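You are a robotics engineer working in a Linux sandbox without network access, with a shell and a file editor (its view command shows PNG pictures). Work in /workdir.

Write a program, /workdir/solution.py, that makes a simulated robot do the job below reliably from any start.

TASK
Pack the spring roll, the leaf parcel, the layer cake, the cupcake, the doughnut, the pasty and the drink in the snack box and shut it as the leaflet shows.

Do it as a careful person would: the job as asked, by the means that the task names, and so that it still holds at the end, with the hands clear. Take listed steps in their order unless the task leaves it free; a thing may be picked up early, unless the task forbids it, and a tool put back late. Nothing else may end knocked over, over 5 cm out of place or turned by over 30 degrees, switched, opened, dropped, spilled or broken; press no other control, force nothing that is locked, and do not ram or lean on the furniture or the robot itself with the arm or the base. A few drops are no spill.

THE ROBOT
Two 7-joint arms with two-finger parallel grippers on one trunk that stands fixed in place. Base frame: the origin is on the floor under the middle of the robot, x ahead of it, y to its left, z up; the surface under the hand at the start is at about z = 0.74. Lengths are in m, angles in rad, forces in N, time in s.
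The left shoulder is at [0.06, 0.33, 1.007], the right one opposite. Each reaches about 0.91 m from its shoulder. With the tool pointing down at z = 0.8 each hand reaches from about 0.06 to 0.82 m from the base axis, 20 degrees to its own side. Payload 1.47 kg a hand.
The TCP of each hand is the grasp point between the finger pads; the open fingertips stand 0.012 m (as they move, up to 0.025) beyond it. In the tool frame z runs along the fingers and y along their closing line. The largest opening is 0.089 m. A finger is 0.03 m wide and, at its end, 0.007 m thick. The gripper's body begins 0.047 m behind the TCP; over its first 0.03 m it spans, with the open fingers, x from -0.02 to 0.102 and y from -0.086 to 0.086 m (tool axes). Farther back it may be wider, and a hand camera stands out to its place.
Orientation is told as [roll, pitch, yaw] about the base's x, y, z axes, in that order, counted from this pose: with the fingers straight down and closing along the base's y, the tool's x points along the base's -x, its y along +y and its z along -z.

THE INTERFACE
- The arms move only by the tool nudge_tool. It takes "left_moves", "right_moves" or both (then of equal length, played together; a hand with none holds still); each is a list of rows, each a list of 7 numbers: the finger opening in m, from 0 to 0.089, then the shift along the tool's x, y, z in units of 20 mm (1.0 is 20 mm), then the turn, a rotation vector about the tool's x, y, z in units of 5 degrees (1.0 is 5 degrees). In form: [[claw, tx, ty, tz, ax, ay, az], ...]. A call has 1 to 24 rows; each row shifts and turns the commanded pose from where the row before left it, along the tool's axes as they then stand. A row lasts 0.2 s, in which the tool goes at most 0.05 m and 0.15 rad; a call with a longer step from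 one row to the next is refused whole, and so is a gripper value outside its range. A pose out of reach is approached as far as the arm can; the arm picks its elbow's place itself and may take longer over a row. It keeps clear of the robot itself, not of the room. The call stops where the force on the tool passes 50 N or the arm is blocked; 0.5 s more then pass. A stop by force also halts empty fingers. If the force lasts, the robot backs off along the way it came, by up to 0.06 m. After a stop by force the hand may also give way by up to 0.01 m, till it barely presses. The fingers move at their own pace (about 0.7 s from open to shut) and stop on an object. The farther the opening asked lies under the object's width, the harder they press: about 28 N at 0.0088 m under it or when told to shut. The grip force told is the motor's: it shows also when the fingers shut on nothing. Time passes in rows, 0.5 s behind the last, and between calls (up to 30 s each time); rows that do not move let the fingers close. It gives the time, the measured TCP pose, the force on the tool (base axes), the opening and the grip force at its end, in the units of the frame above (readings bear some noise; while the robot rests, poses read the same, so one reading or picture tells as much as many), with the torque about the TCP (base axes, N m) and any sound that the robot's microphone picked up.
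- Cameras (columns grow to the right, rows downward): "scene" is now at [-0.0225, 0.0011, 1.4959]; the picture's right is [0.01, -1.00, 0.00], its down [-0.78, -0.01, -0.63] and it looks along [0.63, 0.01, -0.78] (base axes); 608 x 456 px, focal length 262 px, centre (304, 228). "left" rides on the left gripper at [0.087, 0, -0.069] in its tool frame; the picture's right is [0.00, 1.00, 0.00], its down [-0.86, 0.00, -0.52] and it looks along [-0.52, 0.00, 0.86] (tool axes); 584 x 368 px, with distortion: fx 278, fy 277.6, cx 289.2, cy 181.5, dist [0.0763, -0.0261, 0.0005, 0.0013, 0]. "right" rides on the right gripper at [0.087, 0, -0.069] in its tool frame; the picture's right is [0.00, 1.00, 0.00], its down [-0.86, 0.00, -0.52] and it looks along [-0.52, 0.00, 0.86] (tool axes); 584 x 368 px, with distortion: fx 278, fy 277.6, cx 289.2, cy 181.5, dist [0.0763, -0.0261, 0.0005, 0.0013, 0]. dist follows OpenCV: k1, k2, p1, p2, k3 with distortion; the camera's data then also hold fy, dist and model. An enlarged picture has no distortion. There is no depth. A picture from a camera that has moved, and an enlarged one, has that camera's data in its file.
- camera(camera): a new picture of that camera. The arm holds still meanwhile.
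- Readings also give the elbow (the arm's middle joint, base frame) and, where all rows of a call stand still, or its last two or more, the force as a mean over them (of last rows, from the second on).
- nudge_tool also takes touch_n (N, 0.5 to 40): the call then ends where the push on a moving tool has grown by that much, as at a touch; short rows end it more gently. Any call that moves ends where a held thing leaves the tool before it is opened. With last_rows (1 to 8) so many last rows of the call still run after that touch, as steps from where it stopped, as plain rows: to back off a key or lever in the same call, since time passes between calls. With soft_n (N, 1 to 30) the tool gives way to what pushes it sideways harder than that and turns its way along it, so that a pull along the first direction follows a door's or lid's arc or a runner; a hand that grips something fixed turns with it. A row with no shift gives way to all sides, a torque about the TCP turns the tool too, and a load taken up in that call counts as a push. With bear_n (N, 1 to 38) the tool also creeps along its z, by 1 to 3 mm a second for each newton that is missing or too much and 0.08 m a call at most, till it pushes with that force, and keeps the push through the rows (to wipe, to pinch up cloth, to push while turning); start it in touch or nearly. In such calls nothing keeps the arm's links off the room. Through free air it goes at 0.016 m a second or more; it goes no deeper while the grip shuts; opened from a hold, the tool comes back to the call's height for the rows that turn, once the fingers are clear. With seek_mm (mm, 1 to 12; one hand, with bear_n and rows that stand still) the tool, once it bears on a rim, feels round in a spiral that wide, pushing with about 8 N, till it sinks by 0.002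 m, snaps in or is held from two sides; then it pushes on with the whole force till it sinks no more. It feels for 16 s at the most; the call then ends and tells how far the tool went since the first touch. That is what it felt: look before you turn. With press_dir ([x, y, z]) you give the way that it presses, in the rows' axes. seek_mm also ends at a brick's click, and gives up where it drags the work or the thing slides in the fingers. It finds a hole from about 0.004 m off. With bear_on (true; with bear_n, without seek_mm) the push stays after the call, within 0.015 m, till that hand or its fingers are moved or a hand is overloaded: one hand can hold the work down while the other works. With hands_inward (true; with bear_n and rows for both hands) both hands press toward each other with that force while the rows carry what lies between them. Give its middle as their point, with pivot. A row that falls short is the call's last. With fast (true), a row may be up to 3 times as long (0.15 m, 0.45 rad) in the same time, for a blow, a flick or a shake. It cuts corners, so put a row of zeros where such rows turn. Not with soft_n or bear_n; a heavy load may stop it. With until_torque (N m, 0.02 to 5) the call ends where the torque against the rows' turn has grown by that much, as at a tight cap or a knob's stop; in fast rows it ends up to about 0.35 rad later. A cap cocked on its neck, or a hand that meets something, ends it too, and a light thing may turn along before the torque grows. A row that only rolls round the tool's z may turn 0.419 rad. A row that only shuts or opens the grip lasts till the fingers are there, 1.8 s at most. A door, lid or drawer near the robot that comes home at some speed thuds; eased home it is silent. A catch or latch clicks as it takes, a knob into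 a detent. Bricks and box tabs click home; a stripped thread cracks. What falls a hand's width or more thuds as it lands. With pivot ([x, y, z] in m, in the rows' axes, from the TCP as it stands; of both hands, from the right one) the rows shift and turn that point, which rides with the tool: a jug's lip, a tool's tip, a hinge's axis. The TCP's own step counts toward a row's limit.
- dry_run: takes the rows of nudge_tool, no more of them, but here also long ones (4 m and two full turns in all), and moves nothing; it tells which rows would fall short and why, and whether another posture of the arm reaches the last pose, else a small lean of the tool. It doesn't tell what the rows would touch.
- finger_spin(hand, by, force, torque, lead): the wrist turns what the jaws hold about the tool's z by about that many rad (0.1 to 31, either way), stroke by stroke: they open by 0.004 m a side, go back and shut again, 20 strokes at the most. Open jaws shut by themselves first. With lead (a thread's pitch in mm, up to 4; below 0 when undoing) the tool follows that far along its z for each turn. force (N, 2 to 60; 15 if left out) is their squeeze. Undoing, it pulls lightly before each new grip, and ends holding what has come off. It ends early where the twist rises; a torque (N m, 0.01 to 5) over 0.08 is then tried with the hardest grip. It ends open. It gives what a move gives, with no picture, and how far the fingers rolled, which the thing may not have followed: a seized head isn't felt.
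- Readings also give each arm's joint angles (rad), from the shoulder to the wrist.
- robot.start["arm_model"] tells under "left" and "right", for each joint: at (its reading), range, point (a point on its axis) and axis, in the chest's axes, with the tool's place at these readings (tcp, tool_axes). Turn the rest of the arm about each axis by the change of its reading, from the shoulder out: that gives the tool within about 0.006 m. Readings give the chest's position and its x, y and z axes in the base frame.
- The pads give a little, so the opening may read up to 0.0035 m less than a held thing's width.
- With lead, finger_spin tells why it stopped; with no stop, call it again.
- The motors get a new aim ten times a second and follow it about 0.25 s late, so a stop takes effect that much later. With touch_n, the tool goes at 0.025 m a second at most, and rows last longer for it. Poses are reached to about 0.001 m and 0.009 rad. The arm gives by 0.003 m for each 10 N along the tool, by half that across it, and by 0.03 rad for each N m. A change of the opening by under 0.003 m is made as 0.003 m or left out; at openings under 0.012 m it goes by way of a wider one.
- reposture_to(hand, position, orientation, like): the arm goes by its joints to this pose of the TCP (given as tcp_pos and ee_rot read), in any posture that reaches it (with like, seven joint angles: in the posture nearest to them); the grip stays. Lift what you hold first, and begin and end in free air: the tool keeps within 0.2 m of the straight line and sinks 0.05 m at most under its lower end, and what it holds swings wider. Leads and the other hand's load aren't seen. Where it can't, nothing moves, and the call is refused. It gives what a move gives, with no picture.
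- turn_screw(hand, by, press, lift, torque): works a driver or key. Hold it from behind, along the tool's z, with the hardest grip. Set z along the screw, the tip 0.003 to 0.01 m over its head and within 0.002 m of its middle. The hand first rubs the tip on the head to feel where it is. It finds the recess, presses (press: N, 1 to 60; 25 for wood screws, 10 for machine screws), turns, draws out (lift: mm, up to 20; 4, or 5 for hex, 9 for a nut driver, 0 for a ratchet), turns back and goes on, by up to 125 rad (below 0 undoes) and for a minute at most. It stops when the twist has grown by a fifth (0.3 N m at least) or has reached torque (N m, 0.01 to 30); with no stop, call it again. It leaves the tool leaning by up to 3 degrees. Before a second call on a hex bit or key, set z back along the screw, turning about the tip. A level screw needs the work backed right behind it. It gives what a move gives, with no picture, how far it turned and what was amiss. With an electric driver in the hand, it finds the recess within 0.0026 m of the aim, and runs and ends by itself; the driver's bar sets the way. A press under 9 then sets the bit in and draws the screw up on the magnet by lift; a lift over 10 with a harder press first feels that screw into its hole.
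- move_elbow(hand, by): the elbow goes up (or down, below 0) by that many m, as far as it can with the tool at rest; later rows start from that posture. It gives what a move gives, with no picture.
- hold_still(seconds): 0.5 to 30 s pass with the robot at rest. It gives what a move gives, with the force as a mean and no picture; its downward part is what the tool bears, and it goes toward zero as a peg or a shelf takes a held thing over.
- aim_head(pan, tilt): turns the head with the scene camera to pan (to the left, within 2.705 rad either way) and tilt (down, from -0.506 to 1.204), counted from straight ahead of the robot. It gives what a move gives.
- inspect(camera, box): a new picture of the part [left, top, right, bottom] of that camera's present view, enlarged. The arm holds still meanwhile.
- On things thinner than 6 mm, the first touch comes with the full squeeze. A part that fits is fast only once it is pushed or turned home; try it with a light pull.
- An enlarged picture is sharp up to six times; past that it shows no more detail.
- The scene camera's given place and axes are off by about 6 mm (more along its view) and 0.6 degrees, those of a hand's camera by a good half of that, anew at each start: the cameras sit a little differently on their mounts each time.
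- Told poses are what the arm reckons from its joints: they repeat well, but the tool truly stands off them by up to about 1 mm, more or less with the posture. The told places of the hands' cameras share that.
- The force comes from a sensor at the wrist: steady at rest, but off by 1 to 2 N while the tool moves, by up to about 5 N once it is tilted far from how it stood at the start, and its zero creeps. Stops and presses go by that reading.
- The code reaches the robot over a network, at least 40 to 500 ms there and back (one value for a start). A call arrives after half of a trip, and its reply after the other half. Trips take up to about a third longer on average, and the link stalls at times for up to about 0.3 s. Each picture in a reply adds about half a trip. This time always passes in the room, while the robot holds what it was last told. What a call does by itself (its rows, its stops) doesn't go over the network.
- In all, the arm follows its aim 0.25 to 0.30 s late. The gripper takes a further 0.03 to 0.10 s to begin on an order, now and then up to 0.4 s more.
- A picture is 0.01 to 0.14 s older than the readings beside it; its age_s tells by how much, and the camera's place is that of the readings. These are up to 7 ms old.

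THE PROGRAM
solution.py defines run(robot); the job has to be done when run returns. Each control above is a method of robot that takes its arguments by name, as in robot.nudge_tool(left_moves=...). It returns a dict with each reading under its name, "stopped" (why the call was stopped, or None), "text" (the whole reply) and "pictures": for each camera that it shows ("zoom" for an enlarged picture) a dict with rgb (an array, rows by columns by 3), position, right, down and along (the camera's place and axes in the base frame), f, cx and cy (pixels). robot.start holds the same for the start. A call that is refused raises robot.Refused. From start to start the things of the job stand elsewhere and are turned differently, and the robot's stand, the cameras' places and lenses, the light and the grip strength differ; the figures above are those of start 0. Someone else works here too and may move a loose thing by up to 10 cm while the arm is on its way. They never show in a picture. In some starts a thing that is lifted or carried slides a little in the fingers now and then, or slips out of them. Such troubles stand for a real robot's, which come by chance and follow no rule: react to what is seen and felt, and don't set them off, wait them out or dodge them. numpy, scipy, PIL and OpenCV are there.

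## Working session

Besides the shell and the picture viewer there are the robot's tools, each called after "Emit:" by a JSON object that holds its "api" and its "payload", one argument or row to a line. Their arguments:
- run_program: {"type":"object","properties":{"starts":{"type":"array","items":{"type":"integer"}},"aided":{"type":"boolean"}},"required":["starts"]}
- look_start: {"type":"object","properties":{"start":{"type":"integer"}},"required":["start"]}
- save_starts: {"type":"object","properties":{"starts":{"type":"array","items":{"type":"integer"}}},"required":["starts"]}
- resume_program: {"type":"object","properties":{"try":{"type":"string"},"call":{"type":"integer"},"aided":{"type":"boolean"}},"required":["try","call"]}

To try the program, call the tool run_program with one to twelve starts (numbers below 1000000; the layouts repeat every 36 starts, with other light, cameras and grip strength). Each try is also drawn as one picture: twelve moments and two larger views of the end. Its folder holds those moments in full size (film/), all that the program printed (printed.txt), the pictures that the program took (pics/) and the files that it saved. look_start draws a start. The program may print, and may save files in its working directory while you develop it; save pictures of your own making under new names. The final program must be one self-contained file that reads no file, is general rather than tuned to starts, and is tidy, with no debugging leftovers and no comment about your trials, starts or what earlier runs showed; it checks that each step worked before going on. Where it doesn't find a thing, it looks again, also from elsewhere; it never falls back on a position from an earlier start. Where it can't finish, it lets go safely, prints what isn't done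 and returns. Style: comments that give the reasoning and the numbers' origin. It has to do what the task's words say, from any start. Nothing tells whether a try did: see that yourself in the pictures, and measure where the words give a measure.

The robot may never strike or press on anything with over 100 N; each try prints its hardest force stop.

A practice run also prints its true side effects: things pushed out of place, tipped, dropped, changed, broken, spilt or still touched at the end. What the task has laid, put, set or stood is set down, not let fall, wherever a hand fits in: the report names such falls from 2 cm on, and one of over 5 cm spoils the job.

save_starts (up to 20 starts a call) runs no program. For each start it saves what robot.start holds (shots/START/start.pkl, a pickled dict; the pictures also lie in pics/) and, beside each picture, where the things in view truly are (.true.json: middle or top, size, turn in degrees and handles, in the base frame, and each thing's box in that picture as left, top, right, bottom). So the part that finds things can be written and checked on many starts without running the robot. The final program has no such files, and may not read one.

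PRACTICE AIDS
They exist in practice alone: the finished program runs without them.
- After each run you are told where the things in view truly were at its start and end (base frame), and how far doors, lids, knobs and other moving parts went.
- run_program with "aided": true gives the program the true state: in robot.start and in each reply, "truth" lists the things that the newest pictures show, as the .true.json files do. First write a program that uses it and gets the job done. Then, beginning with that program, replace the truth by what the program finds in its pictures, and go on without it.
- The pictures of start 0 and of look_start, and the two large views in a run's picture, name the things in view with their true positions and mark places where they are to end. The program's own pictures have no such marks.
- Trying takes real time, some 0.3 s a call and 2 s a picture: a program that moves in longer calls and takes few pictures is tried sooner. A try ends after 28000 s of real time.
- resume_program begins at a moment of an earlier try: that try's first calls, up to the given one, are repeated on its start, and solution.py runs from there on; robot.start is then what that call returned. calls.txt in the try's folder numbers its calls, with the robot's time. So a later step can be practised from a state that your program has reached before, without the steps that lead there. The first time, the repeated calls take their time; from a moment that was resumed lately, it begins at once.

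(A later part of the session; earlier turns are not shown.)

```bash
cd /workdir/dev; wc -l *.py; cat mk.sh; cat p0_core.py p1_rig.py
```

```text
    49 dbg.py
    25 e1.py
    14 e10.py
    10 e11.py
    40 e2.py
    33 e3.py
    12 e4.py
    37 e5.py
    20 e6.py
     9 e7.py
    19 e8.py
    11 e9.py
    55 fake.py
    26 geo.py
    32 kin0.py
    81 lay.py
    62 lib0.py
   101 lib1.py
   335 old_p6.py
   162 p0_core.py
    77 p1_rig.py
    93 p2_see.py
    65 p3_things.py
   192 p4_plan.py
    57 p5_eyes_aided.py
   396 p6_pack.py
    19 p6a_grasps.py
   103 p7_shut.py
    15 t1.py
    11 t10.py
    15 t11.py
    15 t2.py
    10 t3.py
     9 t4.py
    27 t5.py
    33 t6.py
    13 t7.py
    12 t8.py
    20 t9.py
    19 util.py
    20 v1.py
    14 v2.py
    13 v3.py
  2381 total
#!/bin/bash
cd /workdir/dev; cat p0_core.py p1_rig.py p2_see.py p3_things.py p4_plan.py dbg.py "$@" > ../solution.py; python3 -m pyflakes ../solution.py 2>/dev/null | head; python3 -c "import ast;ast.parse(open('/workdir/solution.py').read())"
from collections import namedtuple
from copy import copy
from itertools import chain, islice, product

import cv2
import numpy as np
from scipy.spatial.transform import Rotation

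DEG = np.pi / 180
HANDS = ("left", "right")
SIDE = {"left": 1, "right": -1}
TABLE = 0.74


# ---------------------------------------------------------------- poses (4 x 4 matrices, stackable)

def shift(x=0.0, y=0.0, z=0.0):
    T = np.eye(4)
    T[:3, 3] = x, y, z
    return T


def turn(x=0.0, y=0.0, z=0.0):
    """A turn by this rotation vector."""
    T = np.eye(4)
    T[:3, :3] = Rotation.from_rotvec([x, y, z]).as_matrix()
    return T


def inverse(T):
    return np.linalg.inv(T)


def apply(T, points):
    return np.asarray(points) @ np.swapaxes(T[..., :3, :3], -1, -2) + T[..., None, :3, 3]


def rotvec(T):
    return Rotation.from_matrix(T[..., :3, :3]).as_rotvec()


def blend(A, B, s):
    """The pose at share s of the straight way from A to B."""
    T = A @ turn(*s * rotvec(inverse(A) @ B))
    T[:3, 3] = A[:3, 3] + s * (B[:3, 3] - A[:3, 3])
    return T


def heading(T):
    return np.arctan2(T[1, 0], T[0, 0])


def apart(A, B):
    return np.linalg.norm(A[:3, 3] - B[:3, 3])


def wrap(angle, period=2 * np.pi):
    return (angle + period / 2) % period - period / 2


DOWN = np.diag([-1.0, 1.0, -1.0, 1.0])  # fingers down, closing along y, camera toward the robot
CAMERA = shift(.087, 0, -.0693) @ turn(y=-np.arcsin(.5165)) @ turn(z=90 * DEG)  # in tool axes, as the task gives it


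# ---------------------------------------------------------------- the robot's shape and joints

def tip_depth(gap):
    """How far the fingertips stand beyond the TCP: the fingers swing on links."""
    return np.interp(gap, [0, .03, .045, .06, .075, .089], [.024, .0248, .0233, .0208, .017, .012])


def hand_balls(gap):
    """Balls (x, y, z, radius; tool axes) that fill the gripper at this opening."""
    h, t = gap / 2, tip_depth(gap)
    a = np.interp(gap, [0, .03, .045, .06, .075, .089], [.85, .585, .45, .305, .155, 0])  # the links' swing
    knuckle = .035 + .053 * np.cos(a) - .021 * np.sin(a), -.091 + .053 * np.sin(a) + .021 * np.cos(a)
    quarter = [(x, h + .0035, t - d, .0035) for x in (.004, .0125) for d in (.0035, .012)]
    quarter += [(.0125, h + .0035, t - .024, .0035), (.005, h + .007, t - .016, .007), (.009, h + .009, t - .032, .007),
                (.009, h + .011, t - .046, .007), (.008, h + .026, t - .061, .007), (.006, *knuckle, .008),
                (.006, (h + .026 + knuckle[0]) / 2, (t - .061 + knuckle[1]) / 2, .007),
                (.009, .031, -.068, .022), (.009, .031, -.115, .024)]
    balls = [(i * x, j * y, z, r) for x, y, z, r in quarter for i in (1, -1) for j in (1, -1)]
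    balls += [(0, 0, -.077, .031), (.094, 0, -.084, .02), (.062, 0, -.11, .016), (-.04, 0, -.103, .025),
              (0, 0, -.16, .045), (0, 0, -.21, .047)]
    return np.array(balls)


class Arm:
    """One arm's joints as robot.start tells them. All methods take stacks of postures."""

    def __init__(self, model, chest, side):
        self.side = side
        self.at = np.array(model["at"])
        self.low, self.high = np.array(model["range"]).T
        self.point = np.array(model["point"]) + chest
        self.axis = np.array(model["axis"]) / np.linalg.norm(model["axis"], axis=1)[:, None]
        self.tool0 = shift(*(np.array(model["tcp"]) + chest))
        self.tool0[:3, :3] = Rotation.from_matrix(np.transpose(model["tool_axes"])).as_matrix()
        self.twist = np.zeros((7, 4, 4))
        for S, p, a in zip(self.twist, self.point, self.axis):
            S[:3, :3], S[:3, 3] = np.cross(np.eye(3), a), np.cross(p, a)
        # Balls (link, centre, radius) along the upper arm, round the elbow and along the forearm.
        P, A = self.point, self.axis
        along = A[4] * np.sign(A[4] @ (P[4] - P[3]))
        self.balls = [(2, P[1] + s * (P[2] - P[1]), .06) for s in (.5, .8)]
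        self.balls += [(3, P[3] + s * A[3], .055) for s in (-.065, 0, .065)]
        self.balls += [(4, P[4] - s * along, .05) for s in (0, .06, .12, .18, .24, .3)]
        self.balls += [(4, P[4] - s * along + b * A[5], .045) for s in (0, .07) for b in (-.05, .05)]
        self.balls += [(5, P[6] - .1 * self.tool0[:3, 2], .052)]

    def links(self, q):
        angle = (q - self.at)[..., None, None]
        T = np.eye(4) + np.sin(angle) * self.twist + (1 - np.cos(angle)) * (self.twist @ self.twist)
        for i in range(1, 7):
            T[..., i, :, :] = T[..., i - 1, :, :] @ T[..., i, :, :]
        return T

    def tool(self, q):
        return self.links(q)[..., 6, :, :] @ self.tool0

    def follow(self, q, goal, steps=4, free=np.ones(7)):
        """Least joint motion from q to the tool pose goal, as the robot's own rows move.
        Gives the postures and whether each is on its goal and well inside the joints' ranges."""
        q = np.array(np.broadcast_to(q, goal.shape[:-2] + (7,)))
        for step in range(steps + 1):
            L = self.links(q)
            T = L[..., 6, :, :] @ self.tool0
            error = np.concatenate([goal[..., :3, 3] - T[..., :3, 3],
                                    rotvec(goal[..., :3, :3] @ np.swapaxes(T[..., :3, :3], -1, -2))], -1)
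            if step == steps:
                break
            A = np.einsum("...kij,kj->...ki", L[..., :3, :3], self.axis)
            P = np.einsum("...kij,kj->...ki", L[..., :3, :3], self.point) + L[..., :3, 3]
            J = np.concatenate([np.cross(A, T[..., None, :3, 3] - P), A], -1) * free[:, None]
            dq = (J @ np.linalg.solve(np.swapaxes(J, -1, -2) @ J + 1e-5 * np.eye(6), error[..., None]))[..., 0]
            q += dq / np.maximum(1, np.abs(dq).max(-1, keepdims=True) / .5)
        return q, np.abs(error).max(-1) < 1e-3

    def sound(self, q):
        """Inside the joints' ranges, and the elbow bent enough that the tool can still go any way."""
        return (np.minimum(q - self.low, self.high - q).min(-1) > .06) & (q[..., 3] > .72)

    def solve(self, goal, swivel):
        """Elbow-up postures for a stack of tool poses, with the third joint (the elbow's swivel) as given."""
        wrist = goal[:, :3, 3] - .247 * goal[:, :3, 2] - self.point[0]
        q = np.tile([0, .2, 0, 1.9, 0, 1.1, 0], (len(goal), 1))
        q[:, 0], q[:, 2] = np.arctan2(wrist[:, 1], wrist[:, 0]) * self.axis[0, 2], swivel
        free = np.array([1, 1, 0, 1, 1, 1, 1.])
        for _ in range(2):  # the last joint only rolls the tool: set it first, so that the wrist needn't flip
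            rest = inverse(self.tool(q)) @ goal
            q[:, 6] += np.arctan2(rest[:, 1, 0] - rest[:, 0, 1], rest[:, 0, 0] + rest[:, 1, 1]) \
                * np.sign(self.axis[6] @ self.tool0[:3, 2])
            q, there = self.follow(q, goal, 6, free)
        q[:, [4, 6]] = wrap(q[:, [4, 6]])
        return q, there & self.sound(q)

    def shape(self, q, hand):
        """Centres and radii of the arm's balls and of hand (balls in tool axes)."""
        L = self.links(q)
        arm = [apply(L[..., link, :, :], [centre]) for link, centre, _ in self.balls]
        centres = np.concatenate(arm + [apply(L[..., 6, :, :] @ self.tool0, hand[:, :3])], -2)
        return centres, np.r_[[b[2] for b in self.balls], hand[:, 3]]


class Rig:
    """The robot's calls, in terms of poses."""

    def __init__(self, robot):
        self.robot, self.now = robot, robot.start
        chest = np.array(robot.start["chest position"])
        self.arm = {h: Arm(robot.start["arm_model"][h], chest, SIDE[h]) for h in HANDS}
        self.aim = {h: self.pose(h) for h in HANDS}  # rows count from the commanded pose
        self.gap = {h: min(self.now[h + "_width"], .089) for h in HANDS}

    def pose(self, hand):
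        T = shift(*self.now[hand + "_tcp_pos"])
        T[:3, :3] = Rotation.from_euler("xyz", self.now[hand + "_ee_rot"]).as_matrix()
        return T @ DOWN

    def joints(self, hand):
        return np.array(self.now[hand + "_joint angles"])

    def call(self, name, **arguments):
        reply = getattr(self.robot, name)(**arguments)
        self.now = {**self.now, **reply}
        return reply

    def arrived(self, reply, goals):
        """Books the commanded poses after a move and tells whether it ran to its end."""
        done = not reply["stopped"] and "out of reach" not in reply["text"]
        for hand, goal in goals.items():
            self.aim[hand] = goal if done else self.pose(hand)
        return done

    def play(self, ways, **options):
        """ways: for each hand a list of (pose, opening), one a row."""
        for first in range(0, max(map(len, ways.values())), 24):
            moves, goals = {}, {}
            for hand, way in ways.items():
                rows, goals[hand] = [], self.aim[hand]
                for T, gap in way[first:first + 24]:
                    step = inverse(goals[hand]) @ T
                    rows.append([float(v) for v in (gap, *step[:3, 3] / .02, *rotvec(step) / (5 * DEG))])
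                    goals[hand], self.gap[hand] = T, gap
                moves[hand + "_moves"] = rows
            if not self.arrived(self.call("nudge_tool", **moves, **options), goals):
                return False
        return True

    def line(self, start, goal, gap, step=.025):
        """Rows of a straight move; step is the way a row (0.2 s)."""
        count = max(np.linalg.norm(goal[:3, 3] - start[:3, 3]) / step,
                    np.linalg.norm(rotvec(inverse(start) @ goal)) / .12, 1)
        return [(blend(start, goal, s), gap) for s in np.linspace(0, 1, int(np.ceil(count)) + 1)[1:]]

    def glide(self, hand, goal, step=.025, **options):
        """A straight move. A light hold flickers, and the call then ends as if the thing were lost:
        the move goes on from there, and the next picture tells whether it is."""
        for _ in range(4):
            done = self.play({hand: self.line(self.aim[hand], goal, self.gap[hand], step)}, **options)
            if done or "left the tool" not in self.now["text"]:
                break
        return done

    def fingers(self, **gaps):
        """Sets the openings. A call that tells of a loosened hold ends early, so it is given once more."""
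        return any(self.play({h: [(self.aim[h], float(np.clip(gap, 0, .089)))] for h, gap in gaps.items()}) for _ in range(2))

    def swing(self, hand, q, goal=None, halvings=2):
        """Goes by the joints to posture q; goal is its exact tool pose. A long way that is refused is halved."""
        goal = self.arm[hand].tool(q) if goal is None else goal
        angles = Rotation.from_matrix((goal @ DOWN)[:3, :3]).as_euler("xyz")
        try:
            reply = self.call("reposture_to", hand=hand, position=goal[:3, 3].tolist(),
                              orientation=angles.tolist(), like=q.tolist())
        except self.robot.Refused:
            return halvings > 0 and self.swing(hand, (self.joints(hand) + q) / 2, None, halvings - 1) \
                and self.swing(hand, q, goal, halvings - 1)
        return self.arrived(reply, {hand: goal})
```

```bash
cd /workdir/dev; cat p2_see.py p3_things.py p4_plan.py
```

```text
# ---------------------------------------------------------------- pictures

class View:
    """A picture with its lens bend taken out, and the pose of its camera (x right, y down, z along)."""

    def __init__(self, picture, mount=np.eye(4)):
        self.rgb = np.ascontiguousarray(picture["rgb"])
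        f = picture["f"]
        self.K = np.array([[f, 0, picture["cx"] - .5], [0, picture.get("fy", f), picture["cy"] - .5], [0, 0, 1]])
        if picture.get("dist") is not None:
            self.rgb = cv2.undistort(self.rgb, self.K, np.array(picture["dist"]))
        self.told = shift(*picture["position"])
        self.told[:3, :3] = np.transpose([picture["right"], picture["down"], picture["along"]])
        self.pose = self.told @ mount
        self.slopes = {}

    def project(self, points):
        """Columns and rows of these points; those behind the camera land far outside."""
        X = (points - self.pose[:3, 3]) @ self.pose[:3, :3]
        return (X @ self.K.T)[..., :2] / np.maximum(X[..., 2:], 1e-3)

    def on_level(self, pixel, z):
        ray = self.pose[:3, :3] @ np.linalg.solve(self.K, [*pixel, 1])
        return self.pose[:3, 3] + ray * (z - self.pose[2, 3]) / min(ray[2], -1e-3)

    def edge_strength(self, pixels, normals, blur):
        """0 to 1: how sharply the brightness changes across the given lines, blur pixels round them."""
        if blur not in self.slopes:
            grey = cv2.GaussianBlur(np.log(self.rgb.mean(2, dtype=np.float32) + 12), (0, 0), .8)
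            gx, gy = np.gradient(grey)[::-1]
            size = gx * gx + gy * gy + .02 ** 2  # 2 % a pixel is about the grain: weaker slopes fade out
            tensor = np.dstack([gx * gx - gy * gy, 2 * gx * gy]) / size[..., None]  # by the doubled angle
            self.slopes[blur] = cv2.GaussianBlur(tensor * np.minimum(size, .15 ** 2)[..., None] ** .25 / .15 ** .5, (0, 0), blur)
        T = cv2.remap(self.slopes[blur], pixels.astype(np.float32), None, cv2.INTER_LINEAR)
        nx, ny = normals[..., 0], normals[..., 1]
        return (T[..., 0] * (nx * nx - ny * ny) + T[..., 1] * 2 * nx * ny) / (nx * nx + ny * ny + 1e-12)


def outline(*lines, spacing=.008):
    """Short pieces (N, 2, 3) along these chains of corners."""
    pieces = []
    for line in map(np.array, lines):
        for a, b in zip(line, line[1:]):
            points = np.linspace(a, b, max(2, round(np.linalg.norm(b - a) / spacing) + 1))
            pieces += list(zip(points, points[1:]))
    return np.array(pieces)


def edge_score(views, pieces, poses, size):
    """Mean edge strength along the pieces for each of the poses; size (m) is how far off an edge still counts."""
    total = 0
    points = apply(poses, pieces.reshape(-1, 3))
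    for view in views:
        ends = view.project(points).reshape(len(poses), -1, 2, 2)
        scale = view.K[0, 0] / np.linalg.norm(points[len(poses) // 2].mean(0) - view.pose[:3, 3])
        blur = max(.7, 2 ** round(np.log2(size * scale)))
        along = ends[:, :, 1] - ends[:, :, 0]
        total = total + view.edge_strength(ends.mean(2), along[..., ::-1] * [1, -1], blur).mean(1)
    return total / len(views)


def nudged(pose, steps):
    """The pose moved by each (shift, rotation vector) of steps, in its own axes."""
    T = np.tile(np.eye(4), (len(steps), 1, 1))
    T[:, :3, :3], T[:, :3, 3] = Rotation.from_rotvec(steps[:, 3:]).as_matrix(), steps[:, :3]
    return pose @ T


def fit_edges(views, pieces, pose, reach, step, finest=.0004):
    """The pose at which the pieces lie best on the pictures' edges, within reach (three shifts, three turns)
    of the given one: a grid search, then finer ones round its best places. Gives the pose and its score."""
    unit = np.r_[np.ones(3), np.ones(3) / np.abs(pieces[..., :2]).max()]
    free = np.array(reach) > 0

    def grid(counts, size):
        return np.stack(np.meshgrid(*[np.arange(-n, n + 1) for n in counts]), -1).reshape(-1, 6) * size * unit

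    poses = nudged(pose, grid(np.round(reach / unit / step), step))
    scores = np.concatenate([edge_score(views, pieces[::2], part, step / 2)
                             for part in np.array_split(poses, len(poses) // 2000 + 1)])
    results = []
    for _ in range(4):
        best, size = poses[scores.argmax()], step
        scores[np.linalg.norm(poses[:, :3, 3] - best[:3, 3], axis=1) < 1.5 * step] = -1
        while size > finest:
            size /= 2
            near = nudged(best, grid(2 * free, size))
            score = edge_score(views, pieces, near, size / 2)
            best = near[score.argmax()]
        results.append((best, score.max()))
    return max(results, key=lambda r: r[1])


# ---------------------------------------------------------------- the box and the leaflet
# Box axes: origin on the table under the floor's middle, x toward the lid's hinge, y to the left.
# The sizes are those of the card, taken from close pictures.

RIM = .071      # the walls' height
BACK = .074     # from the middle to the front wall and to the back wall, which carries the hinge
LID = .145      # from the hinge to the tuck flap's crease
FLAP = .065
CREASE = .0975  # from the middle to a wing's crease; the side walls stand from 0.101 to 0.106
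WING = [(.0085, 0), (.023, .0035), (.037, .015), (.049, .034), (.0625, .061), (.062, .118), (0, .14)]  # out, along lid


def lid_frame(box, lid):
    """On the hinge, z along the lid; lid is 0 upright and 90 degrees shut."""
    return box @ shift(BACK, 0, RIM) @ turn(y=-lid)


def wing_frame(box, lid, fold, side):
    return lid_frame(box, lid) @ shift(y=side * CREASE) @ turn(z=side * fold)


def flap_frame(box, lid, fold):
    return lid_frame(box, lid) @ shift(z=LID) @ turn(y=-fold)


def both_sides(*lines):
    return [np.array(line) * [1, side, 1] for line in lines for side in (1, -1)]


TRAY_EDGES = outline(*both_sides(
    [(-BACK, .014, RIM), (-BACK, .105, RIM), (-BACK, .105, 0), (-BACK, 0, 0)],
    [(-BACK, .106, RIM), (BACK, .106, RIM)], [(-BACK, .101, RIM), (BACK, .101, RIM)],
    [(-.05, .1, .002), (.073, .1, .002), (.073, 0, .002)], [(.073, .1, .002), (.073, .1, RIM)]))
OPEN_EDGES = np.concatenate([TRAY_EDGES, outline(*both_sides(
    [(BACK, CREASE + s, RIM + t) for s, t in WING],
    [(BACK, y, RIM + LID + z) for y, z in ((.093, 0), (.093, .044), (.087, .059), (.072, FLAP), (0, FLAP))]))])

LEAFLET = turn(y=30 * DEG)  # the board, 0.42 by 0.305, leans back; origin in the middle of its foot
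LEAFLET_EDGES = outline(*[apply(LEAFLET, [(0, y, z) for y, z in line]) for line in (
    [(-.21, .004), (.21, .004), (.21, .304), (-.21, .304), (-.21, .004)],
    [(-.085, .016), (-.184, .016), (-.184, .085), (-.085, .085), (-.085, .016)],
    *([(-.201, z), (.201, z)] for z in (.1005, .187)), *([(y, .013), (y, .274)] for y in (-.067, .067)),
    *([(y + .052, .066), (y + .017, .092), (y - .052, .067), (y - .052, .042), (y - .018, .017), (y + .052, .044),
       (y + .052, .066)] for y in (0, .135)))], spacing=.012)


# ---------------------------------------------------------------- the food
# Sizes are from close pictures. tips: how high the fingertips stay while they hold it. squeeze: how far under
# its width the fingers are sent; that gives 1 to 3 N (the first, third, fourth and fifth give 0.6 N a mm).
# spots: in box axes, where it is set down, then where it is pushed to. The gripper only fits over the
# middle of the box, so the first five are pushed out to the sides and the back; the last two fill the middle.

Food = namedtuple("Food", "length width height corner tips squeeze spots")
FOODS = {
    "spring roll": Food(.078, .032, .026, .008, .010, .0035, [(-.017, .018), (-.017, .073)]),
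    "leaf parcel": Food(.070, .030, .025, .008, .010, .0009, [(.003, -.02), (.035, -.02), (.035, -.073)]),
    "layer cake": Food(.056, .030, .024, .002, .009, .0015, [(-.035, -.02), (-.035, -.073)]),
    "cupcake": Food(.048, .048, .038, .024, .009, .005, [(0, -.013), (.046, -.03)]),
    "doughnut": Food(.054, .054, .021, .027, .003, .0045, [(-.003, .009), (.043, .027)]),
    "pasty": Food(.072, .032, .021, .016, .006, .0014, [(-.026, .022)]),
    "drink": Food(.055, .055, .040, .0275, .027, .003, [(-.027, -.026)]),
}
FLOOR = .002  # the top of the box's floor


# ---------------------------------------------------------------- keeping clear

class Stuck(Exception):
    """The job can't go on; the message says why."""


def slab(pose, low, high, corner=0.0):
    """A block between two corners in the axes of pose; its upright edges may be rounded."""
    return pose @ shift(*np.add(low, high) / 2), np.subtract(high, low) / 2, corner


def clearance(slabs, centres, radii):
    """The least distance between the balls (the last axis of centres) and the slabs."""
    least = np.inf
    for pose, half, corner in slabs:
        out = np.abs((centres - pose[:3, 3]) @ pose[:3, :3]) - half
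        flat = np.hypot(np.maximum(out[..., 0] + corner, 0), np.maximum(out[..., 1] + corner, 0)) - corner
        least = np.minimum(least, (np.hypot(np.maximum(flat, 0), np.maximum(out[..., 2], 0)) - radii).min(-1))
    return least


def food_balls(food, pose):
    """Balls that fill a food lying at pose."""
    r, end = max(food.width, food.height) / 2, (food.length - food.width) / 2
    return np.c_[apply(pose, [(x, 0, food.height / 2) for x in (-end, 0, end)]), [r] * 3]


class Scene:
    """Where things were last seen."""

    def __init__(self, box):
        self.bench = self.box = box
        self.leaflet = None
        self.foods = {}
        self.folds = 0.0, 0.0, 0.0  # of the lid, its wings and its flap

    def room(self):
        """The table, the wall at its right end and the other job's things on its left, each with a margin."""
        slabs = [slab(shift(z=TABLE), (-2, -2, -1), (2, 2, -.004)),
                 slab(self.bench, (-2, -1, -1), (2, -.55, 2)),
                 slab(self.bench, (-.4, .4, 0), (.5, 1.5, .09)), slab(self.bench, (.18, .46, 0), (.5, 1.5, .38))]
        if self.leaflet is None:  # until it has been measured, keep off the whole corner that it stands in
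            return slabs + [slab(self.bench, (.11, -.6, 0), (.5, -.03, .29))]
        return slabs + [slab(self.leaflet @ LEAFLET, (-.008, -.218, 0), (.02, .218, .313))]

    def tray(self):
        return [slab(self.box, (x - .001, -.106, 0), (x + .001, .106, RIM)) for x in (-BACK, BACK)] \
            + [slab(self.box, (-BACK, y - .003, 0), (BACK, y + .003, RIM)) for y in (-.103, .103)]

    def lid(self):
        lid, wings, flap = self.folds
        return [slab(lid_frame(self.box, lid), (-.002, -.1, 0), (.002, .1, LID)),
                slab(flap_frame(self.box, lid, flap), (-.002, -.093, 0), (.002, .093, FLAP))] \
            + [slab(wing_frame(self.box, lid, wings, side) @ shift(y=side * .031), (-.002, -.031, .01), (.002, .031, .14))
               for side in (1, -1)]

    def food_slabs(self, without=None):
        foods = [(FOODS[name], pose) for name, pose in self.foods.items() if name != without]
        return [slab(pose, (-f.length / 2, -f.width / 2, 0), (f.length / 2, f.width / 2, f.height), f.corner)
                for f, pose in foods]

    def slabs(self, without=None):
        return self.room() + self.tray() + self.lid() + self.food_slabs(without)

    def in_box(self, name):
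        """The food's pose in box axes if it lies in the box, else None."""
        pose = inverse(self.box) @ self.foods.get(name, shift(9))
        return pose if abs(pose[0, 3]) < BACK and abs(pose[1, 3]) < .1 else None

    def move_box(self, box):
        """What is in the box goes with it."""
        self.foods = {name: pose if self.in_box(name) is None else box @ self.in_box(name)
                      for name, pose in self.foods.items()}
        self.box = box

    def with_box(self, box):
        """The scene as it would be with the box at another place."""
        other = copy(self)
        other.move_box(box)
        return other


LEVERS = np.array([.5, .5, .3, .4, .2, .2, .1])  # about how far the hand goes for a radian of each joint


class Planner:
    """Finds postures and ways between them that touch nothing."""

    def __init__(self, rig):
        self.rig = rig

    def postures(self, hand, ways, balls, slabs, least=.002):
        """ways: (N, K) tool poses, each row to be passed on straight lines; balls: the hand and its load.
        Gives for each way the best first posture and its cost, which is infinite where there is none."""
        arm = self.rig.arm[hand]
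        best, costs = np.zeros((len(ways), 7)), np.full(len(ways), np.inf)
        spare = clearance(slabs, apply(ways, balls[:, :3]), balls[:, 3]).min(1)
        free = np.flatnonzero(spare > least)
        for swivel in (-.7, -.35, 0, .35, .7) if len(free) else ():
            first, good = arm.solve(ways[free, 0], swivel)
            q, strain = first, np.zeros(len(free))
            for k in range(ways.shape[1]):
                last, (q, there) = q, arm.follow(q, ways[free, k])
                centres, radii = arm.shape(q, balls[:0])
                good &= there & arm.sound(q) & (clearance(slabs, centres, radii) > .015)
                # Fast joints mean a singular wrist; an elbow that swings inward nears the head and the other arm.
                strain = np.maximum(strain, np.abs(q - last).max(-1) + 5 * np.maximum(.24 - arm.side * centres[:, 3, 1], 0))
            cost = np.where(good, strain + .3 * abs(swivel) + .01 / spare[free], np.inf)
            better = cost < costs[free]
            best[free[better]], costs[free[better]] = first[better], cost[better]
        return best, costs

    def open_to(self, hand, way, balls, slabs):
        """Whether the arm can pass these tool poses from where it is without a touch."""
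        arm, q = self.rig.arm[hand], self.rig.joints(hand)
        for pose in way:
            q, there = arm.follow(q, pose)
            if not there or np.minimum(q - arm.low, arm.high - q).min() < .01 or clearance(slabs, *arm.shape(q, balls)) < 0:
                return False
        return True

    def spare(self, hand, q, balls, slabs):
        """The clearance of postures q from the slabs and from the other arm."""
        other = HANDS[hand == "left"]
        centres, radii = self.rig.arm[hand].shape(q, balls)
        theirs, sizes = self.rig.arm[other].shape(self.rig.joints(other), hand_balls(self.rig.gap[other]))
        apart = np.linalg.norm(centres[..., None, radii > .0075, :] - theirs[sizes > .0075, None], axis=-1) \
            - radii[radii > .0075] - sizes[sizes > .0075, None]
        return np.minimum(clearance(slabs, centres, radii), apart.min((-1, -2)) - .02)

    def routes(self, hand, q, balls, slabs, margin):
        """Lists of postures that lead to q with the joints moving evenly from one to the next. A swing is less
        exact than rows, so its clearance has to grow from that of the two ends up to margin, over 0.4 m."""
        arm, start = self.rig.arm[hand], self.rig.joints(hand)
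        balls = np.r_[balls, [[.094, 0, -.084, .03]]]  # the camera's corners, which may sweep round
        ends = np.array([start, q])
        least = self.spare(hand, ends, balls, slabs) - .004

        def length(a, b):
            return np.linalg.norm((b - a) * LEVERS, axis=-1)

        def extend(a, b):
            """The last clear posture on the way from a to b, and whether that is b."""
            way = np.linspace(a, b, 3 + int(np.abs(b - a).max() / .08))
            need = np.minimum((least + margin * length(way[:, None], ends) / .4).min(1), margin)
            clear = self.spare(hand, way, balls, slabs) > need
            return way[max(np.argmin(np.r_[clear, False]) - 1, 0)], clear.all()

        def shorten(route):
            if len(route) == 1:
                return []
            far = next(i for i in range(len(route) - 1, 0, -1) if i == 1 or extend(route[0], route[i])[1])
            return [route[far]] + shorten(route[far:])

        if extend(start, q)[1]:
            yield [q]
        # Else two trees grow from the ends, toward postures between them with the tool drawn up, back or aside.
        chance = np.random.default_rng(0)
        between = start + chance.choice([0, 0, .5, 1, 1], (900, 1)) * (q - start)
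        poses = arm.tool(between)
        poses[:, :3, 3] += chance.uniform([-.35, -.35, 0], [.08, .35, .3], (900, 3)) * np.linspace(.3, 1, 900)[:, None] ** .5
        stops, there = arm.follow(between, poses, 8)
        trees = [[[start]], [[q]]]
        for stop in stops[there & arm.sound(stops)]:
            branches = []
            for tree in trees:
                branch = tree[length(np.array([branch[-1] for branch in tree]), stop).argmin()]
                stop, met = extend(branch[-1], stop)
                branches.append(branch + [stop])
                tree.append(branches[-1])
            if met:
                route = branches[0] + branches[1][-2::-1]
                yield shorten(route if route[0] is start else route[::-1])
            trees.reverse()

    def travel(self, hand, q, goal, balls, slabs):
        """Takes the hand to posture q (tool pose goal); the robot may refuse a way, then the next is tried."""
        for margin in (.04, .04, .025, .025):
            before = self.rig.joints(hand)
            found = self.routes(hand, q, balls, slabs, margin)
            routes = list(islice(found, 1))
            if routes and len(routes[0]) > 1:
                routes += islice(found, 6)
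                routes.sort(key=lambda route: (np.linalg.norm(np.diff([before] + route, axis=0) * LEVERS, axis=1) + .1).sum())
            for route in chain(routes, islice(found, 6)):
                if all(self.rig.swing(hand, stop) for stop in route[:-1]) and self.rig.swing(hand, q, goal):
                    return True
                if np.abs(self.rig.joints(hand) - before).max() > .01:
                    break
        return False
```

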